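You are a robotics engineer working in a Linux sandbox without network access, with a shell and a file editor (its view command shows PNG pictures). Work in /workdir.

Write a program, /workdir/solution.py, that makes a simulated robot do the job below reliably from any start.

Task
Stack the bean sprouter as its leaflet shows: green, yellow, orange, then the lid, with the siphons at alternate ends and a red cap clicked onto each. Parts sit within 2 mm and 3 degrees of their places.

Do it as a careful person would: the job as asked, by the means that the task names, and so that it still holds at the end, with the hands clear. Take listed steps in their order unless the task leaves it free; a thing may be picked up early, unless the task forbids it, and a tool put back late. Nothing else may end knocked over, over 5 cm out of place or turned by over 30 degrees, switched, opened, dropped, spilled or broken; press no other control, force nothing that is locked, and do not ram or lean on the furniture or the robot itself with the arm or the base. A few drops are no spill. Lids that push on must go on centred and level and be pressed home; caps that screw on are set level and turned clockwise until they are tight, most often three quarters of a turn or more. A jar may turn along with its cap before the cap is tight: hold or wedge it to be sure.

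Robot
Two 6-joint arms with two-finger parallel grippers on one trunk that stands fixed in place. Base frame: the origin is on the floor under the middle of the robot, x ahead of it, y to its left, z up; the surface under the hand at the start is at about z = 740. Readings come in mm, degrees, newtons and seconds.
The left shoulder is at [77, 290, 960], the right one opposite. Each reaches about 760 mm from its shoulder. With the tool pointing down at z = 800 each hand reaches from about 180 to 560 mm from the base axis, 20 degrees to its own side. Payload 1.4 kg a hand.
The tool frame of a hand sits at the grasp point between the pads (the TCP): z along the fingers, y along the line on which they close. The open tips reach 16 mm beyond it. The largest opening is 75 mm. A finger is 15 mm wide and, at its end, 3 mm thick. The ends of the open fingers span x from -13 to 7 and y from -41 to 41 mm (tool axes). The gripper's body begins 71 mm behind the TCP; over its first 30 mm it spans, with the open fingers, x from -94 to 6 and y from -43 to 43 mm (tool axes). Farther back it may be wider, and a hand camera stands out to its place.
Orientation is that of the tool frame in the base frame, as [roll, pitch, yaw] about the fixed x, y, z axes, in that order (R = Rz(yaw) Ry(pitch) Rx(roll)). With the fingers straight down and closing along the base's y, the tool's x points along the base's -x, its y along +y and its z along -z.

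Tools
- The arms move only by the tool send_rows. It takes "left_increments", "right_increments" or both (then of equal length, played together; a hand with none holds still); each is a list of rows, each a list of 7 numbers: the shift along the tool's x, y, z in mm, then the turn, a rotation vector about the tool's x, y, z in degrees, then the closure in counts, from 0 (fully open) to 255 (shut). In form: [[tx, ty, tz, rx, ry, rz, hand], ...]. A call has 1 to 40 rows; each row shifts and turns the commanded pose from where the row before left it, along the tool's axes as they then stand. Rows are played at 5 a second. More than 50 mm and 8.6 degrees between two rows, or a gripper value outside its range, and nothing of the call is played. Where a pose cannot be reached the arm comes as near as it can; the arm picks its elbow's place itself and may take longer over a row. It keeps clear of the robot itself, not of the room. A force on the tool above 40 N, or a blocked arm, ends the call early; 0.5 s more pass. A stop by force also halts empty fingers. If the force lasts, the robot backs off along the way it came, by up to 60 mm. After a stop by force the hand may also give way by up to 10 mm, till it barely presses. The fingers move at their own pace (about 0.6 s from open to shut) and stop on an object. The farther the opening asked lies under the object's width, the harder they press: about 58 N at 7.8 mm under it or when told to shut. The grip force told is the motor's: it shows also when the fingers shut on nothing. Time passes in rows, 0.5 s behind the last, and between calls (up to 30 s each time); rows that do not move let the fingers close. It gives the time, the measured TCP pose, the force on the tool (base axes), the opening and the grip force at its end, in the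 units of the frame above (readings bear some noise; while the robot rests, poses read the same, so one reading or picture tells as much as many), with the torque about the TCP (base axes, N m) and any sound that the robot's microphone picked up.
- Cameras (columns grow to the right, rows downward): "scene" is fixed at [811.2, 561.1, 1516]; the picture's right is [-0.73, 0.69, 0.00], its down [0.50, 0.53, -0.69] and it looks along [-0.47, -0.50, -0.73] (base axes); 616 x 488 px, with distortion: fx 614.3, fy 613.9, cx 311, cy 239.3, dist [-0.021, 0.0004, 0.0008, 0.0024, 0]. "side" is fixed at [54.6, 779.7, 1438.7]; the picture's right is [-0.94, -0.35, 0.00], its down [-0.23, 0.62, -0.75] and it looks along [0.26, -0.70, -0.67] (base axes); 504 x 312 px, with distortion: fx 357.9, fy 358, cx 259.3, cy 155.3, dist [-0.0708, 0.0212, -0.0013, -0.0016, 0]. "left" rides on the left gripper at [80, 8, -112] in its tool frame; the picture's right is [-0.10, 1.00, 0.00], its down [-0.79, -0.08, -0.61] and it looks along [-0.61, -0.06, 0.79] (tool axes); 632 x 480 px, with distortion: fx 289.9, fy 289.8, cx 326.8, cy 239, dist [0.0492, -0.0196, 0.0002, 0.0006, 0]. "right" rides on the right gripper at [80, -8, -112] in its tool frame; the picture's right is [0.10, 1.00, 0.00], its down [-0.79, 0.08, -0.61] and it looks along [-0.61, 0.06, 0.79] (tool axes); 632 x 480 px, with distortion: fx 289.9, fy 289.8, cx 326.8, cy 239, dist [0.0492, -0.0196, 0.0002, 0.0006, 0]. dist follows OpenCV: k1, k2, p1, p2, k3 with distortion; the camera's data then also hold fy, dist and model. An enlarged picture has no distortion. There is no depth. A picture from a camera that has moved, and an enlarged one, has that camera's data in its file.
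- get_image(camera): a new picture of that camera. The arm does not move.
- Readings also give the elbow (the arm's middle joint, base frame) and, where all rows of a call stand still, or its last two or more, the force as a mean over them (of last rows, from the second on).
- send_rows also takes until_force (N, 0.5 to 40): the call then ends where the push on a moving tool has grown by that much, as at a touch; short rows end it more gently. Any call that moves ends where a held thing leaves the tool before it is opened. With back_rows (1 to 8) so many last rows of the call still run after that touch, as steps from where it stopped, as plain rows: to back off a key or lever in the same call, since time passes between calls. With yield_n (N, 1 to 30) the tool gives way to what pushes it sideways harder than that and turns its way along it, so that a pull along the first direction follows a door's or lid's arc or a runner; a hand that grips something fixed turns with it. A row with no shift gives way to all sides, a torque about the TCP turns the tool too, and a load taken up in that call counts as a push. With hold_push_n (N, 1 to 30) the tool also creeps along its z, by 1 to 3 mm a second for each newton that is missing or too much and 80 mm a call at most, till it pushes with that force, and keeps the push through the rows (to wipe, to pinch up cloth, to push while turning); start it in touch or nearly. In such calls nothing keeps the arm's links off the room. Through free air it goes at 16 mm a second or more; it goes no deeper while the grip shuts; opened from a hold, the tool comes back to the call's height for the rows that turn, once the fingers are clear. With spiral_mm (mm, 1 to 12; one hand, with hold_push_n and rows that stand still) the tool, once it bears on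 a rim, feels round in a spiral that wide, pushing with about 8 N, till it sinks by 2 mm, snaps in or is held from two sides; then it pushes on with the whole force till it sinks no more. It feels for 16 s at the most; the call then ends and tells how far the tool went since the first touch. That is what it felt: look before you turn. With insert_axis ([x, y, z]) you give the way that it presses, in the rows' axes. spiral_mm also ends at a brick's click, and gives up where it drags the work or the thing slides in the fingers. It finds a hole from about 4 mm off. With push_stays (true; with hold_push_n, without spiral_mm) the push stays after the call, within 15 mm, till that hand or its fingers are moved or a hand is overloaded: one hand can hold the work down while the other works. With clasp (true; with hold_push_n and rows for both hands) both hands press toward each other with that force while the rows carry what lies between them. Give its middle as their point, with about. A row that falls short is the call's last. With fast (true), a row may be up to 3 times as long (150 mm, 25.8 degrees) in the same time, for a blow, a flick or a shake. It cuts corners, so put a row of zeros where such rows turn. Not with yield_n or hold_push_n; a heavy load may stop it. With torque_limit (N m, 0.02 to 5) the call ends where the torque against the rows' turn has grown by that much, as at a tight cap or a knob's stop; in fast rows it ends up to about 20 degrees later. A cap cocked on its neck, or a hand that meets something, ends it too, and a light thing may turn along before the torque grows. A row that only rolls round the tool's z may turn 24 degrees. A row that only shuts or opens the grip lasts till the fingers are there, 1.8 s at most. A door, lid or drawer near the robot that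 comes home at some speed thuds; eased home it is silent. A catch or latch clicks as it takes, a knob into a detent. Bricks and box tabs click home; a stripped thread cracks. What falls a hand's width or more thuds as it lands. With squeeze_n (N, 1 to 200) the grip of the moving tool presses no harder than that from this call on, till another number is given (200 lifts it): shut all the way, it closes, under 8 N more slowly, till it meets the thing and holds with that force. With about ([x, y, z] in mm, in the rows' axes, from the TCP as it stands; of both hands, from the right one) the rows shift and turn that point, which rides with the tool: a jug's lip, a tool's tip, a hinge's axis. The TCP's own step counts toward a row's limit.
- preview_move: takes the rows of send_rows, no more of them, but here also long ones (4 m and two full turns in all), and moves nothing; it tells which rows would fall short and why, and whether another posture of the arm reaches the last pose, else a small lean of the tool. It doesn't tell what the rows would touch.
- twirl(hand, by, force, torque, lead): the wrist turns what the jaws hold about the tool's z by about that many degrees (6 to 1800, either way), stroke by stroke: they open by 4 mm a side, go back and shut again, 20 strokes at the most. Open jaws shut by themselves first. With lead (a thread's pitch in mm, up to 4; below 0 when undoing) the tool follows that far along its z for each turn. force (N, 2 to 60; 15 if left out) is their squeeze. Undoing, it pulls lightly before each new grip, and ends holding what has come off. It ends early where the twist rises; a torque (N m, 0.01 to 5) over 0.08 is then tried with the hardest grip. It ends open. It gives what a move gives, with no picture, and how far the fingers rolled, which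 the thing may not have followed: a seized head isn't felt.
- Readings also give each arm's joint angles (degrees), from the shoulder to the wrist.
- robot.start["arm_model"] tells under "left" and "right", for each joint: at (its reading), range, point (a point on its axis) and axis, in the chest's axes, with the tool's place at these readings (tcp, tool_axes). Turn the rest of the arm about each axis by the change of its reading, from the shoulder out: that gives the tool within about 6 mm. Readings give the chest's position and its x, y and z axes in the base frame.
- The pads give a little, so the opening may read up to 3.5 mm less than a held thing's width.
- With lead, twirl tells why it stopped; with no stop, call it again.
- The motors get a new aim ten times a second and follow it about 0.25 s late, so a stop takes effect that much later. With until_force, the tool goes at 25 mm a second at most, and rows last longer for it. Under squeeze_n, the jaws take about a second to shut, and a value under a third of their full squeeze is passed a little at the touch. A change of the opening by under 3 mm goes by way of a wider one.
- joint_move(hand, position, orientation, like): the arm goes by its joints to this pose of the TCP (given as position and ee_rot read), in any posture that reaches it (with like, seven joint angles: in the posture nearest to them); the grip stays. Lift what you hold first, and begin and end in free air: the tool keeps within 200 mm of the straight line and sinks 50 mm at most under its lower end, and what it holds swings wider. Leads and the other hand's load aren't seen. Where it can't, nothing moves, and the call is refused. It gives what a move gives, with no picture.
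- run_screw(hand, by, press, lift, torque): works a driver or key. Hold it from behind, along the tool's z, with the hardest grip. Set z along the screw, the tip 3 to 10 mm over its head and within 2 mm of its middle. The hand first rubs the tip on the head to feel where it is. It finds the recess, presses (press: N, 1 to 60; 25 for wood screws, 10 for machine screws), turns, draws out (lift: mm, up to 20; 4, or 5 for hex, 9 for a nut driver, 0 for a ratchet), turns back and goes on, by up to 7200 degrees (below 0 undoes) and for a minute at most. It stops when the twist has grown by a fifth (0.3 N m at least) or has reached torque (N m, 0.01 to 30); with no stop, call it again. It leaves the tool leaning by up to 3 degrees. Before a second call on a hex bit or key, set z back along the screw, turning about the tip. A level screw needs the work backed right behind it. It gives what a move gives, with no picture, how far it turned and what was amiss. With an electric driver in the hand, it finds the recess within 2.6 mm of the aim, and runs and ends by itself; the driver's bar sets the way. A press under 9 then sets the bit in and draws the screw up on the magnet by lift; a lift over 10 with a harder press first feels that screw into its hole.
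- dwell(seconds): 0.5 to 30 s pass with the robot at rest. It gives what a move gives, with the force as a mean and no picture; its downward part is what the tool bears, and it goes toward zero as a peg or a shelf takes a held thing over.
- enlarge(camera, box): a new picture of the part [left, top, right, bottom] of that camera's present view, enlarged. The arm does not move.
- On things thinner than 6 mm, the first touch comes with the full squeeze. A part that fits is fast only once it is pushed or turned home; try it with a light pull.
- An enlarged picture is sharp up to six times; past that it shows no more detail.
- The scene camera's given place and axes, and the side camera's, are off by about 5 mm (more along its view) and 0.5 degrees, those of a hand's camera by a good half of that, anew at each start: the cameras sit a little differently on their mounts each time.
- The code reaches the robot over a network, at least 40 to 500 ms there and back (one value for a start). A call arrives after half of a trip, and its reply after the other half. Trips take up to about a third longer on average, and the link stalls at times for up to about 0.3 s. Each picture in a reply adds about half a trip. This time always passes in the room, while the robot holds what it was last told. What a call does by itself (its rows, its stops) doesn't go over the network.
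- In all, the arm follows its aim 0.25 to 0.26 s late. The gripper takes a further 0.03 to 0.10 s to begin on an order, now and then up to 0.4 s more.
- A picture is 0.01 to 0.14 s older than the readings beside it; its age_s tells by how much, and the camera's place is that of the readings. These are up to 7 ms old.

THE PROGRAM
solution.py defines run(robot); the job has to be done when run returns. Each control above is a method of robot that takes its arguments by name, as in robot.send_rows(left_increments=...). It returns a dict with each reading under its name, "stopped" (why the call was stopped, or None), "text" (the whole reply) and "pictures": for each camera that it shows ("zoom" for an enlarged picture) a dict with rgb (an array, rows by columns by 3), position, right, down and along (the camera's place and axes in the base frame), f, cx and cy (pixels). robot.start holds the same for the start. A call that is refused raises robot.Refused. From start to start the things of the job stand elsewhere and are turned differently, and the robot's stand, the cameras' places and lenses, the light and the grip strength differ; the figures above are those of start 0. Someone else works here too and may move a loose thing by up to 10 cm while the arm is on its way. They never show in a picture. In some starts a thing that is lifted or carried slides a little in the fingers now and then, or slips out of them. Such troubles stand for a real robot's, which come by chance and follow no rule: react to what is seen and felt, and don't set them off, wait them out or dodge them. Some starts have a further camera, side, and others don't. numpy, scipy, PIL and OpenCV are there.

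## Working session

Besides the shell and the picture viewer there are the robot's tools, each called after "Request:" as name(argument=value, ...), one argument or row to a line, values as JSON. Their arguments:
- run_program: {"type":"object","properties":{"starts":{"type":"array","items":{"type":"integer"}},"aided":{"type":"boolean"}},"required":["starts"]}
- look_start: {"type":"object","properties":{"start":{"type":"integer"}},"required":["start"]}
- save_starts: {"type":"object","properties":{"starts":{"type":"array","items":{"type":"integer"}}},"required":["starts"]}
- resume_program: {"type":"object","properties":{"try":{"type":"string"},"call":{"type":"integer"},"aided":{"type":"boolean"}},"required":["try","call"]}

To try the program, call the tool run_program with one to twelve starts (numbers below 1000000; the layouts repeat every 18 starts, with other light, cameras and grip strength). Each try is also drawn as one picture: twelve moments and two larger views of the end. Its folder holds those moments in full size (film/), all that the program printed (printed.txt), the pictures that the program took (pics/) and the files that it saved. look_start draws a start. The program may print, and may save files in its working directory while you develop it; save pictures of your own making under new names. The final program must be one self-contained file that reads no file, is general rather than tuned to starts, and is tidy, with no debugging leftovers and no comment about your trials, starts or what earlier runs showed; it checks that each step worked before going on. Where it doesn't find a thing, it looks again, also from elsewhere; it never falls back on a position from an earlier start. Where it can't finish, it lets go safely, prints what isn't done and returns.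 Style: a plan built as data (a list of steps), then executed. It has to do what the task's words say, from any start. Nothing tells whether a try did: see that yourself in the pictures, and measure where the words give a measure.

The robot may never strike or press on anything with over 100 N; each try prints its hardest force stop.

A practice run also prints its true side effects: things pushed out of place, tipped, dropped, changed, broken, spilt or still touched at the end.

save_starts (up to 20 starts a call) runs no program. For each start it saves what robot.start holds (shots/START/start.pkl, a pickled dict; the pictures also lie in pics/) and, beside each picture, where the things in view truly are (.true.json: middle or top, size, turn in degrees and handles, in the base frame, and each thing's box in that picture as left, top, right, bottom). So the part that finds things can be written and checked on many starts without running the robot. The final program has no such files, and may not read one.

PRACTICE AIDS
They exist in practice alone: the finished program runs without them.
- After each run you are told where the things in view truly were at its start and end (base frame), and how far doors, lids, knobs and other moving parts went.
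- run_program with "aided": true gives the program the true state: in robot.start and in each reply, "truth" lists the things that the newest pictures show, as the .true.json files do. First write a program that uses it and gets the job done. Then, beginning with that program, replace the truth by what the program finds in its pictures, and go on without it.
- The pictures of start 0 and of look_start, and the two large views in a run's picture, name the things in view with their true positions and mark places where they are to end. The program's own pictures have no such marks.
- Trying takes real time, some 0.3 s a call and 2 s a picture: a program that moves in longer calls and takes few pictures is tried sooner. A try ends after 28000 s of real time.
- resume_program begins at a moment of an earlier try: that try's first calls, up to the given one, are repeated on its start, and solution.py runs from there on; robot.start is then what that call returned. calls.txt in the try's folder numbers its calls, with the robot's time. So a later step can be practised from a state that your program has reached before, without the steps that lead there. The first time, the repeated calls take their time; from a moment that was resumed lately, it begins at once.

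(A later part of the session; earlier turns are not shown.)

View /workdir/runs/040_start111/film.png

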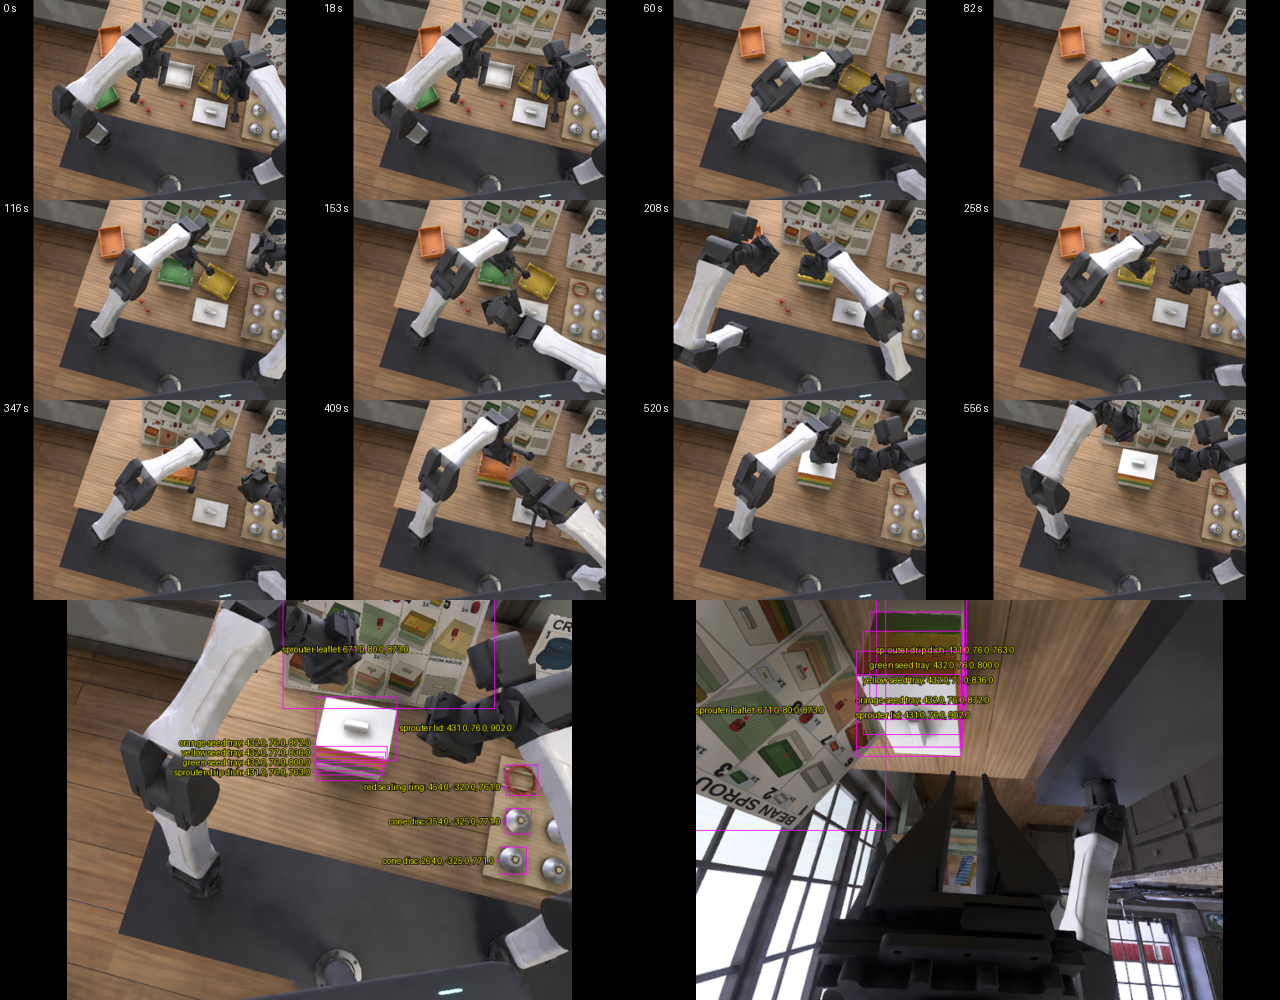

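View /workdir/runs/040_start114/film.png

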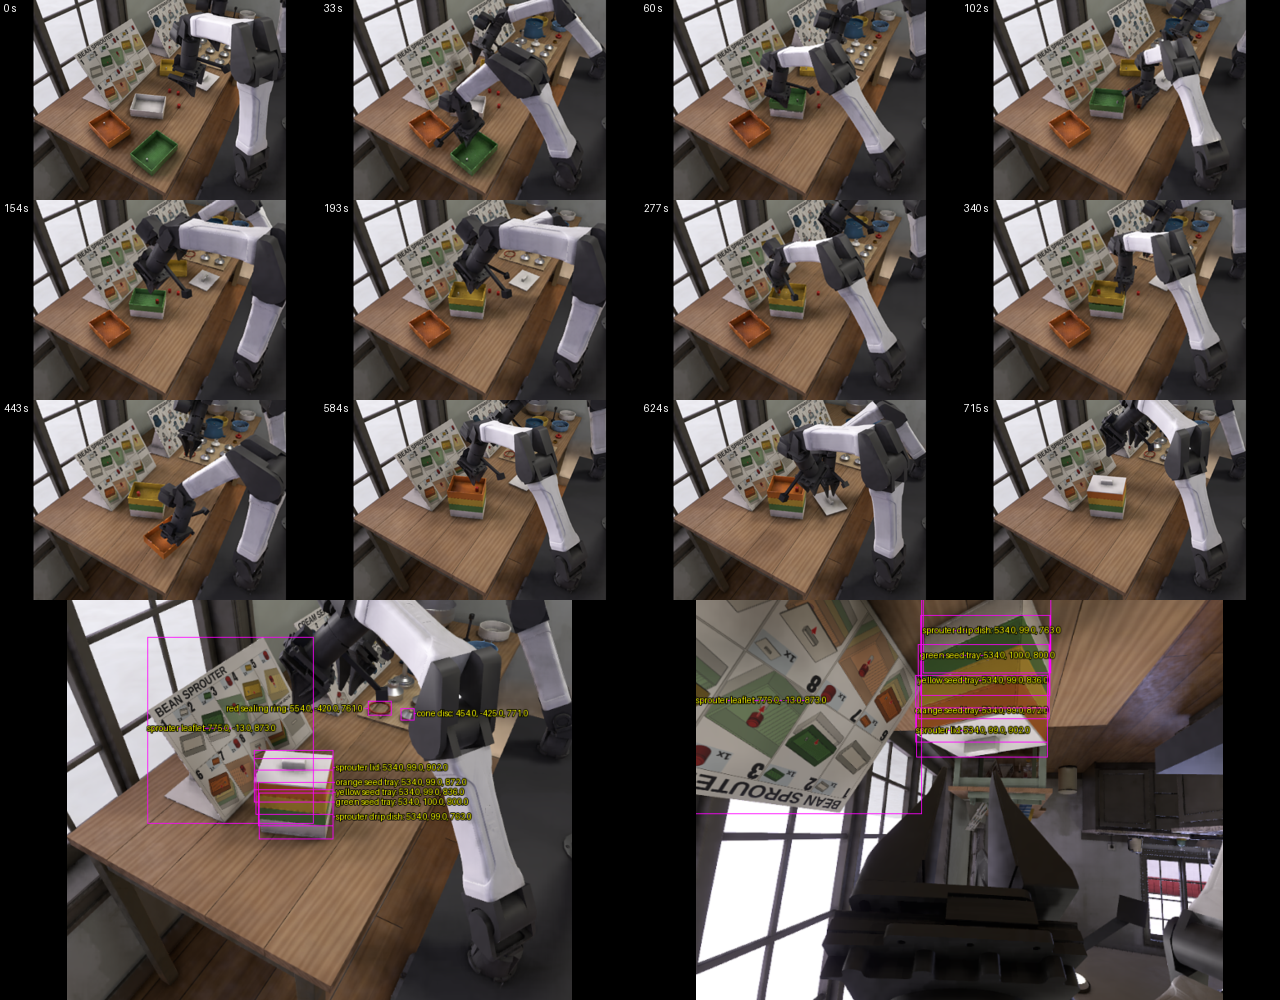

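```bash
cd /workdir && sed -n 520,1050p solution.py
```

```text
        edge = np.nan_to_num(step * ramp(np.roll(warmth, 4, 0), 0.1, 0.17), nan=0.35)
        along = ndimage.uniform_filter1d(edge, 2 * half, 1)
        beside = ndimage.uniform_filter1d(edge, 10, 1)
        score = along - 0.08 * (np.roll(beside, half + 6, 1) + np.roll(beside, -half - 6, 1))
        score *= (points[..., 0] > 450) & (points[..., 0] < 950) & (np.abs(points[..., 1] - 80) < 300)
        cell = np.unravel_index(np.argmax(score), score.shape)
        if score[cell] > best[1]:
            best = (level(*points[cell], yaw), float(score[cell]))
    return best


def finger_hulls(gap):
    """Convex pieces of the hand as its own camera sees it: both fingertips first."""
    sections = [[(x, y, z) for x, y in ((front, 0), (front, thick), (back, 0))]
                for z, front, back, thick in ((16, 3, -7, 3), (-10, 6, -28, 6.5), (-44, 6, -66, 22), (-66, 6, -90, 29))]
    fingers = [(np.array(a + b) + (0, gap / 2, 0)) * (1, side, 1)
               for a, b in zip(sections, sections[1:]) for side in (-1, 1)]
    return fingers + [np.array(list(itertools.product((6, -40), (-70, 70), (-62, -100))))]

# ------------------------------------------------------ arms and their shapes

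class Arm:
    """One arm: a turning base, three pitching joints, a wrist swing and the tool's roll."""

    def __init__(self, start, hand):
        model = start["arm_model"][hand]
        chest = pose(np.array(start["chest axes"]).T, start["chest position"])
        self.moving = [i for i, (low, high) in enumerate(model["range"]) if high > low]
        self.at = np.array(model["at"])[self.moving]
        self.limits = np.array(model["range"])[self.moving]
        self.points = apply(chest, np.array(model["point"])[self.moving])
        self.axes = unit(np.array(model["axis"])[self.moving] @ chest[:3, :3].T)
        self.home = chest @ pose(Rotation.from_matrix(np.array(model["tool_axes"]).T).as_matrix(), model["tcp"])
        self.base = self.points[0]
        wrist = self.points[5] + self.axes[5] * ((self.points[4] - self.points[5]) @ self.axes[5])
        self.wrist = apply(inv(self.home), wrist)
        self.shoulder = np.array([norm(self.points[1, :2] - self.base[:2]), self.points[1, 2]])
        self.links = norm(np.diff(np.vstack([self.points[1:4], wrist]), axis=0), axis=1)
        swing = np.cross(self.home[:3, 2], self.axes[1]) @ self.axes[4]
        self.signs = np.sign([self.axes[0, 2], 1, 1, 1, swing, self.axes[5] @ self.home[:3, 2]])
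        self.zero = self.at - self.signs * self.solve(self.home)[0]
        self.hand, self.opening, self.width = hand, OPEN, 0.0
        self.read(start)

    def read(self, reply):
        R = Rotation.from_euler("xyz", reply[self.hand + "_ee_rot"], degrees=True).as_matrix()
        self.reading, self.gap = pose(R, reply[self.hand + "_position"]), reply[self.hand + "_finger_gap"]
        self.joints = self.inverse(self.reading)
        self.residue = inv(self.forward(self.joints)) @ self.reading

    def forward(self, joints):
        T = np.eye(4)
        for axis, point, angle in zip(self.axes, self.points, joints - self.at):
            R = rotation(axis * angle)
            T = T @ pose(R, point - R @ point)
        return T @ self.home

    def solve(self, T):
        """For one or many poses: the links' angles, and the places of the joints and of the wrist motor's end."""
        up = np.array([0.0, 0.0, 1.0])
        wrist = T[..., :3, :3] @ self.wrist + T[..., :3, 3]
        out = unit((wrist - self.base) * (1, 1, 0))
        across, along = np.cross(up, out), T[..., :3, 2]
        swing = np.sum(along * across, -1)
        last = unit(along - swing[..., None] * across)
        shoulder = self.base * (1, 1, 0) + out * self.shoulder[0] + up * self.shoulder[1]
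        knuckle = wrist - self.links[2] * last
        span = knuckle - shoulder
        a, b, c = self.links[0], self.links[1], norm(span, axis=-1)
        bend = np.arccos(np.clip((c * c - a * a - b * b) / (2 * a * b), -1, 1))
        upper = np.arctan2(np.sum(span * out, -1), span[..., 2]) - np.arctan2(b * np.sin(bend), a + b * np.cos(bend))
        pitch = np.arctan2(np.sum(last * out, -1), last[..., 2]) % (2 * np.pi)
        roll = np.arctan2(np.sum(T[..., :3, 0] * across, -1), np.sum(T[..., :3, 1] * across, -1))
        angles = [np.arctan2(out[..., 1], out[..., 0]), upper, bend, pitch - upper - bend, np.arcsin(swing), roll]
        elbow = shoulder + a * (out * np.sin(upper)[..., None] + up * np.cos(upper)[..., None])
        motor = wrist + WRIST_MOTOR * np.cross(last, across)
        return np.degrees(np.stack(angles, -1)), np.stack([shoulder, elbow, knuckle, wrist, motor], -2)

    def inverse(self, T):
        return self.zero + self.signs * self.solve(T)[0]

    def bent(self, T, offsets):
        """Where the tool at T gets when each joint is turned by its offset."""
        joints = self.inverse(T)
        return self.forward(joints + offsets) @ inv(self.forward(joints)) @ T

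    def margin(self, T, offsets):
        """Degrees left to the nearest joint limit, with the elbow kept a little bent."""
        joints = self.inverse(T) - offsets
        return np.minimum(joints - self.limits[:, 0] - (0, 0, 16, 0, 0, 0), self.limits[:, 1] - joints).min(-1)

    def balls(self, poses, gap):
        """Balls (x, y, z, radius) that cover the hand and the arm at each of the poses."""
        poses = np.reshape(poses, (-1, 4, 4))
        shoulder, elbow, knuckle, wrist, motor = self.solve(poses)[1].transpose(1, 0, 2)
        spans = ((shoulder, elbow), (elbow, knuckle), (wrist, motor))
        links = [a + (b - a) * s for a, b in spans for s in (0.4, 0.7, 1)]
        links = np.dstack([np.stack(links, 1), np.tile([45, 45, 55, 45, 50, 55, 38, 38, 38], (len(poses), 1))])
        return np.hstack([place_balls(poses, hand_balls(gap)), links])

    def arc(self, A, B):
        """Poses from A to B that swing about the base and turn the hand the way its joint allows."""
        ends = []
        for T in (A, B):
            x, y, z = apply(T, self.wrist) - self.base
            bearing = math.degrees(math.atan2(y, x))
            yaw = math.degrees(math.atan2(-T[0, 1], T[1, 1]))
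            ends.append((np.array([bearing, math.hypot(x, y), z, bearing + wrap(yaw - bearing)]), turn(z=-yaw) @ T))
        (a, rest_a), (b, rest_b) = ends
        turning = max(abs(b[3] - a[3]), norm(rotvec(inv(rest_a) @ rest_b)))
        poses = []
        for s in np.linspace(0, 1, 2 + int(max(norm(B[:3, 3] - A[:3, 3]) / 25, turning / 6)))[1:]:
            bearing, radius, z, yaw = a + (b - a) * s
            R = (turn(z=yaw) @ between(rest_a, rest_b, s))[:3, :3]
            poses.append(pose(R, self.base + apply(turn(z=bearing), (radius, 0, z)) - R @ self.wrist))
        return poses


def hand_balls(gap):
    """Balls that cover the hand, for one gap of the fingers or for each of many."""
    finger = [(x, y, z, r) for z, xs, y, r in ((13, (3, -5), 2, 3), (4, (2, -5, -12), 3, 4),
                                               (-8, (1, -11, -22), 4.5, 5.5), (-24, (-2, -17, -32), 8, 9),
                                               (-48, (-8, -32, -58), 13, 17), (-62, (-84,), 12, 17)) for x in xs]
    body = [(x, y, -80, 25) for x in (-10, -44, -78) for y in (-30, 30)]
    body += [(-44, 0, -125, 36), (-44, 0, -175, 58), (10, 0, -120, 14), (48, 0, -120, 14), (88, 0, -122, 26)]
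    balls = np.vstack([finger, np.multiply(finger, (1, -1, 1, 1)), body])
    opening = np.outer(np.repeat((0.5, -0.5, 0), (len(finger), len(finger), len(body))), (0, 1, 0, 0))
    return balls + np.multiply.outer(gap, opening)


def part_balls(kind):
    if kind == "cap":
        return np.array([(0, 0, z, CAP_RADIUS + 1) for z in (7, 14)], float)
    grid = itertools.product(np.linspace(-1, 1, 9) * HALF[0], np.linspace(-1, 1, 7) * HALF[1], (0, TOP[kind]), [0])
    return np.array([ball for ball in grid if ball[2] == 0 or (np.abs(ball[:2]) == HALF).any()])


def lowest(kind, T):
    if kind == "cap":
        return min(T[2, 3] + height * T[2, 2] - radius * norm(T[2, :2]) for radius, height in CAP_PROFILE)
    return apply(T, corners(kind))[:, 2].min()


def place_balls(poses, balls):
    centres = balls[..., :3] @ poses[:, :3, :3].transpose(0, 2, 1) + poses[:, None, :3, 3]
    return np.dstack([centres, np.broadcast_to(balls[..., 3], centres.shape[:2])])


def part_blocks(kind, T, solid=False):
    """A part as blocks, each a pose with half sizes."""
    (x, y), top = HALF, TOP[kind]
    if kind == "cap":
        blocks = [((0, 0, top / 2), (CAP_RADIUS - 1, CAP_RADIUS - 1, top / 2))]
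    elif kind == "lid":
        blocks = [((0, 0, top / 2), (x, y, top / 2)), ((0, 0, HANDLE[2] / 2), (*HANDLE[:2], HANDLE[2] / 2))]
    elif solid:
        blocks = [((0, 0, top / 2), (x, y, top / 2))]
    else:
        blocks = [((0, 0, FLOOR[kind] / 2), (x, y, FLOOR[kind] / 2))]
        for side in (-1, 1):
            blocks += [((side * (x - WALL / 2), 0, top / 2), (WALL / 2, y, top / 2)),
                       ((0, side * (y - WALL / 2), top / 2), (x, WALL / 2, top / 2))]
    return [(T @ shift(*centre), np.array(half)) for centre, half in blocks]


def clearance(balls, blocks):
    """The least distance from each set of balls to the blocks."""
    least = np.full(balls.shape[:-2], 1e3)
    for T, half in blocks:
        beyond = np.abs(apply(inv(T), balls[..., :3])) - half
        distance = norm(np.maximum(beyond, 0), axis=-1) + np.minimum(beyond.max(-1), 0)
        least = np.minimum(least, (distance - balls[..., 3]).min(-1))
    return least


def ball_clearance(balls, others):
    others = others.reshape(-1, 4)
    distance = cdist(balls.reshape(-1, 4)[:, :3], others[:, :3]) - others[:, 3]
    return (distance.min(1).reshape(balls.shape[:-1]) - balls[..., 3]).min(-1)


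def in_sight(eye, points, blocks, balls):
    """Which of the points no block or ball hides from the eye."""
    way = unit(points - eye)
    length = norm(points - eye, axis=1) - 3
    nearest = np.clip(way @ (balls[:, :3] - eye).T, 0, length[:, None])
    clear = (norm(eye + nearest[..., None] * way[:, None] - balls[:, :3], axis=2) > balls[:, 3] + 2).all(1)
    for T, half in blocks:
        origin, slope = apply(inv(T), eye), way @ T[:3, :3] + 1e-9
        low, high = (-half - origin) / slope, (half - origin) / slope
        enter, leave = np.minimum(low, high).max(1), np.maximum(low, high).min(1)
        clear &= (enter > leave) | (enter > length) | (leave < 0)
    return clear


# ------------------------------------------------------ what is believed where

class Belief:
    """A Kalman filter over named poses and joint vectors, each with six freedoms."""

    def __init__(self):
        self.mean, self.span, self.covariance = {}, {}, np.zeros((0, 0))

    def set(self, name, value, covariance):
        if name not in self.span:
            self.span[name] = slice(len(self.covariance), len(self.covariance) + 6)
            self.covariance = np.pad(self.covariance, (0, 6))
        self.replace(name, value, np.zeros((6, len(self.covariance))))
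        self.loosen(name, covariance)

    def loosen(self, name, covariance):
        self.covariance[self.span[name], self.span[name]] += covariance

    def replace(self, name, value, J):
        """Gives an entry a new value that depends on the old state with the slope J."""
        span = self.span[name]
        self.mean[name] = value
        self.covariance[span] = J @ self.covariance
        self.covariance[:, span] = self.covariance @ J.T

    def fade(self, name, kept, sigmas):
        """Keeps a share of a vector and draws the rest anew."""
        J = np.zeros((6, len(self.covariance)))
        J[:, self.span[name]] = np.diag(kept)
        self.replace(name, kept * self.mean[name], J)
        self.loosen(name, spread(*sigmas) * (1 - kept ** 2))

    def stepped(self, name, step):
        value = self.mean[name]
        return value @ from_vector(step) if value.ndim == 2 else value + step

    def slope(self, function, names, mean):
        back = inv(function(mean))
        J = np.zeros((6, len(self.covariance)))
        for name, i in itertools.product(names, range(6)):
            step = 0.01 * np.eye(6)[i]
            value = mean[name] @ from_vector(step) if mean[name].ndim == 2 else mean[name] + step
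            J[:, self.span[name].start + i] = 100 * to_vector(back @ function({**mean, name: value}))
        return J

    def doubt(self, function, names):
        J = self.slope(function, names, self.mean)
        return J @ self.covariance @ J.T

    def effect(self, function, slack):
        """The doubt that loosening some entries would add to a pose."""
        J = self.slope(function, slack, self.mean)
        return sum(J[:, self.span[name]] @ covariance @ J[:, self.span[name]].T for name, covariance in slack.items())

    def update(self, function, names, fitted, information, noise):
        """Takes in a pose that was fitted with this belief's doubt, plus the noise, as its prior."""
        mean, step = self.mean, np.zeros(len(self.covariance))
        for _ in range(3):
            J = self.slope(function, names, mean)
            before = J @ self.covariance @ J.T + noise
            gain = np.linalg.solve(before, J @ self.covariance).T
            step = gain @ (to_vector(inv(function(mean)) @ fitted) + J @ step)
            mean = {name: self.stepped(name, step[span]) for name, span in self.span.items()}
            if np.abs(step).max() < 0.5:
                break
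        after = np.linalg.inv(np.linalg.inv(before) + information)
        covariance = self.covariance - gain @ (before - after) @ gain.T
        self.mean, self.covariance = mean, (covariance + covariance.T) / 2


def seats(kind, base):
    """The poses that a part may have on its base."""
    if kind == "cap":
        return [level(*SIPHON[:2], CAP_SEAT, yaw) for yaw in range(0, 360, 15)]
    yaws = (180,) if kind in TRAYS and base in TRAYS else (0, 180)
    return [level(0, 0, TOP[base] - FOOT, yaw) for yaw in yaws]


class World:
    """The arms, the cameras and the parts.  The arms' true angles are learnt from the pictures."""

    PLAY = (0.15, 0.08, 0.1, 0.25, 0.25, 0.25)
    GIVE = (0.4, 0.3, 0.4, 1.0, 1.0, 0.7)

    def __init__(self, start):
        self.arms = {hand: Arm(start, hand) for hand in HANDS}
        self.belief = Belief()
        self.parent = {}  # the hand that a camera or a held part rides with
        self.known = set()  # parts whose place is known
        self.covered = set()  # parts that need no more watching
        self.carried = set()  # parts that have been lifted, and so may have fallen
        self.base_of = {}  # what each placed part sits on
        self.leaflet = None
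        self.clicked = False
        for camera, picture in start["pictures"].items():
            T = View(picture).pose
            if camera in HANDS:
                mount = inv(self.arms[camera].reading) @ T
                self.parent[camera + " camera"] = camera
                self.belief.set(camera + " camera", mount, spread(2, 2, 3.5, 0.3, 0.3, 0.3))
                self.belief.set(camera + " offsets", np.zeros(6), spread(1.5, 1.5, 1.5, 2.5, 2.5, 2.5))
                self.belief.set(camera + " play", np.zeros(6), spread(*self.PLAY))
            else:
                self.belief.set(camera + " camera", T, spread(5, 5, 9, 0.5, 0.5, 0.5))

    def frame(self, name, mean=None):
        """The believed pose of a hand's tool, a camera or a part."""
        mean = mean or self.belief.mean
        if name in HANDS:
            arm = self.arms[name]
            return arm.forward(arm.joints + mean[name + " offsets"] + mean[name + " play"]) @ arm.residue
        return self.frame(self.parent[name], mean) @ mean[name] if name in self.parent else mean[name]

    def sources(self, name):
        if name in HANDS:
            return {name + " offsets", name + " play"}
        return {name} | (self.sources(self.parent[name]) if name in self.parent else set())

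    def relation(self, origin, name):
        """The pose of a frame in another (None is the base) as a function of the state, and what it depends on."""
        if origin is None:
            return lambda mean: self.frame(name, mean), self.sources(name)
        sources = self.sources(origin) ^ self.sources(name)
        return lambda mean: inv(self.frame(origin, mean)) @ self.frame(name, mean), sources

    def offsets(self, hand):
        return self.belief.mean[hand + " offsets"] + self.belief.mean[hand + " play"]

    def listen(self, reply):
        self.clicked |= any(sound in str(reply.get("heard")) for sound in ("snap", "click"))

    def note(self, reply):
        """Takes in new readings; the farther an arm went, the less is known of its errors."""
        self.listen(reply)
        for hand, arm in self.arms.items():
            before = arm.joints
            arm.read(reply)
            moved = np.abs(arm.joints - before)
            self.belief.loosen(hand + " offsets", spread(0.02, 0.025, 0.035, 0.055, 0.05, 0.04) * moved.sum())
            self.belief.fade(hand + " play", np.exp(-moved - 0.05 * moved.sum()), self.PLAY)

    def attach(self, name, hand):
        """From now on the part rides with the hand, or with None stays where it is."""
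        function, names = self.relation(hand, name)
        mean = self.belief.mean
        self.belief.replace(name, function(mean), self.belief.slope(function, names, mean))
        self.parent.pop(name, None)
        if hand:
            self.parent[name] = hand
            self.carried.add(name)

    def join(self, name, base):
        """Notes a part as placed; what is covered needs no more watching."""
        self.base_of[name] = base
        self.known.add(name)
        self.covered.add(name if name in CAPS else base)

    def restack(self, name):
        """Expects each tier about under the one above it, as all may have been pushed; returns them, top first."""
        if name not in self.base_of:
            return [name]
        base, mean = self.base_of[name], self.belief.mean
        down = inv(self.seating(name, base)[0])
        self.belief.replace(base, mean[name] @ down, self.belief.slope(lambda state: state[name] @ down, [name], mean))
        self.loosen(base, 1.2, 0, 0, 0.7)
        return [name] + self.restack(base)

    def reopen(self, tray):
        """Takes back that a tray is placed; returns its base."""
        self.restack(tray)
        self.covered.remove(self.base_of[tray])
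        self.loosen(tray, 1, 0.5, 0.5, 0.5)
        return self.base_of.pop(tray)

    def seating(self, name, base):
        """The seat on a base that a part is nearest to, and the part's pose in it."""
        T = inv(self.frame(base)) @ self.frame(name)
        nearest = min(seats(kind_of(name), base), key=lambda seat: norm(to_vector(inv(seat) @ T)))
        return nearest, inv(nearest) @ T

    def rest(self, name, base, sigma):
        """Takes in that a part lies flat on its base, to within sigma (mm and degrees)."""
        relation, (seat, miss) = self.relation(base, name), self.seating(name, base)
        information, noise = spread(0, 0, 1, 1, 1, 0) / sigma ** 2, 1e-4 * np.eye(6)
        prior = np.linalg.inv(self.belief.doubt(*relation) + noise)
        step = np.linalg.solve(information + prior, -information @ to_vector(miss))
        self.belief.update(*relation, seat @ miss @ from_vector(step), information, noise)

    def beside(self, tray, name):
        """How far a part's middle is outside a tray's walls, seen from above."""
        return norm(np.maximum(np.abs((inv(self.frame(tray)) @ self.frame(name))[:2, 3]) - HALF, 0))

    def load(self, hand):
        return next((name for name in PARTS if self.parent.get(name) == hand), None)

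    def slack(self, name, across, up, tilt, yaw):
        """A covariance for a part, given about the vertical."""
        A = adjoint(pose(self.frame(name)[:3, :3].T))
        return A @ spread(across, across, up, tilt, tilt, yaw) @ A.T

    def nudge(self, name):
        """A covariance for a part that has slid in the fingers or been pushed."""
        return self.slack(name, *((3, 3, 5, 5) if name in self.parent else (7, 0.3, 0.3, 5)))

    def loosen(self, name, *sigmas):
        self.belief.loosen(name, self.slack(name, *sigmas))

    def in_view(self):
        return [name for name in PARTS if name in self.known and name not in self.covered]

    def leaflet_block(self):
        """The leaflets lean back; while they haven't been seen, they count as close behind the dish."""
        foot = self.leaflet
        if foot is None:
            foot = level(self.frame("dish")[0, 3] + 110 if "dish" in self.known else 550, 200, TABLE, 0)
        return foot @ turn(y=30) @ shift(20, LEAFLET_WIDTH / 2 - 590, 155), np.array([22, 600, 160])

    def blocks(self, without=(), solid=False):
        """The leaflets, the robot's own stand and the parts."""
        blocks = [self.leaflet_block(), (shift(10, 0, 832), np.array([155, 435, 35]))]
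        bottom = max([TABLE] + [self.frame(name)[2, 3] + TOP[name] - FOOT for name in self.covered & set(without)])
        for name in PARTS:
            if name in self.known.union(self.base_of) - self.covered.union(without):
                T = self.frame(name)
                blocks += part_blocks(kind_of(name), T, solid)
                if self.base_of.get(name) in self.covered:
                    under = abs(T[2, 3] - bottom) / 2
                    blocks.append((T @ shift(z=-under), np.append(HALF, under)))
        return blocks

    def balls(self, hand):
        return self.arms[hand].balls(self.frame(hand), self.arms[hand].gap)[0]

    def margin(self, hand, poses):
        return self.arms[hand].margin(np.asarray(poses), self.offsets(hand))


# ------------------------------------------------------------------ looking

Sight = namedtuple("Sight", "view name piece", defaults=[None])
STANDING = spread(40, 40, 0.2, 0.15, 0.15, 15)
FALLEN = spread(20, 20, 15, 8, 8, 10)


def verdict(fit):
    """Whether a fit shows the part about where it is believed to be; None if too little is in view."""
    if fit.seen > 0.14 and fit.support > 0.6 and fit.surprise < 5:
        return True
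    return False if fit.seen > 0.5 else None


def convincing(name, fit):
    """Whether a fit is good enough to know a part by; two sides of the plain lid would fit any pale corner."""
    if name == "lid" and fit.support * fit.seen < 0.62:
        return False
    return fit.support > (0.72 if name in TRAYS else 0.77) and fit.seen > 0.45 and fit.surprise < 5


def agreement(fits):
    return sum((fit.support - 0.02 * min(fit.surprise, 10)) * min(fit.seen, 0.5) for fit in fits)


class Eyes:
    """Takes pictures and brings the world up to date with them."""

    def __init__(self, robot, world):
        self.robot, self.world = robot, world
        self.surveyed = False
        self.leaflet_score = 0.73
        self.lenses = {camera: View(picture) for camera, picture in robot.start["pictures"].items()}
        self.fixed = tuple(camera for camera in self.lenses if camera not in HANDS)

    def take(self, camera, points=None):
        """A new view, enlarged about the points if they are given; None if they are out of the picture."""
        lens = self.lenses[camera]
        lens.pose = self.world.frame(camera + " camera")
        low, high = np.zeros(2), lens.size
        if points is not None:
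            pixels = lens.project(points)
            low, high = np.maximum(pixels.min(0), 0), np.minimum(pixels.max(0), lens.size)
            if (high - low < 4).any():
                return None
        share = max(((high - low + 8) / lens.size).max(), 1 / 6)
        if share > 0.7:
            reply = self.robot.get_image(camera=camera)
        else:
            size = share * lens.size
            corner = np.clip((low + high - size) / 2, 0, lens.size - size)
            reply = self.robot.enlarge(camera=camera, box=[int(value) for value in (*corner, *(corner + size))])
        self.world.listen(reply)
        view = View(reply["pictures"].get("zoom") or reply["pictures"][camera], camera)
        view.pose = lens.pose
        if camera in HANDS:
            for hull in finger_hulls(self.world.arms[camera].gap):
                view.hide(apply(self.world.frame(camera), hull), 1.0)
        return view

    def all_cameras(self, hand):
        return (hand, other(hand)) + self.fixed

    def around(self, name, T=None):
        T = self.world.frame(name) if T is None else T
        return apply(T, corners(kind_of(name), 10))

    def find_fingers(self, hand):
        """Learns how the hand's camera sits from where it sees the open fingers."""
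        view = self.take(hand)
        view.hidden[:] = 0
        T = self.world.frame(hand)
        fit = fit_pose(view, "fingers", T, self.doubt(view, hand), T, 8)
        if fit.support > 0.7:
            self.accept(view, hand, fit)

    def noise(self, view, name):
        """What even a good fit is off by; a picture tells least about the distance."""
        depth = 0.005 * apply(inv(self.world.frame(name)), view.pose[:3, 3])
        return spread(0.12, 0.12, 0.2, 0.15, 0.15, 0.08) + np.pad(np.outer(depth, depth), (0, 3))

    def doubt(self, view, name):
        return self.world.belief.doubt(*self.world.relation(view.camera + " camera", name)) + self.noise(view, name)

    def arms_before(self, view):
        """Balls that amply cover the arms which may be in a camera's way."""
        return np.vstack([self.world.balls(hand) for hand in HANDS if hand != view.camera]) * (1, 1, 1, 1.2)

    def match(self, view, name, start=None, reach=None, slack=0.0, piece=None):
        """Fits a part, or a piece of it, leaving out what the other parts and the arms hide."""
        world = self.world
        view.pose, guess = world.frame(view.camera + " camera"), world.frame(name)
        doubt = self.doubt(view, name) + slack
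        reach = reach or min(1.5 + 2.5 * math.sqrt(np.trace(doubt[:3, :3])), 22)
        blocks = world.blocks([] if piece else [name], not piece and name not in CAPS)[world.leaflet is None:]
        return fit_pose(view, piece or kind_of(name), guess, doubt, guess if start is None else start, reach,
                        blocks, self.arms_before(view), (name in world.base_of, name in world.covered))

    def accept(self, view, name, fit):
```

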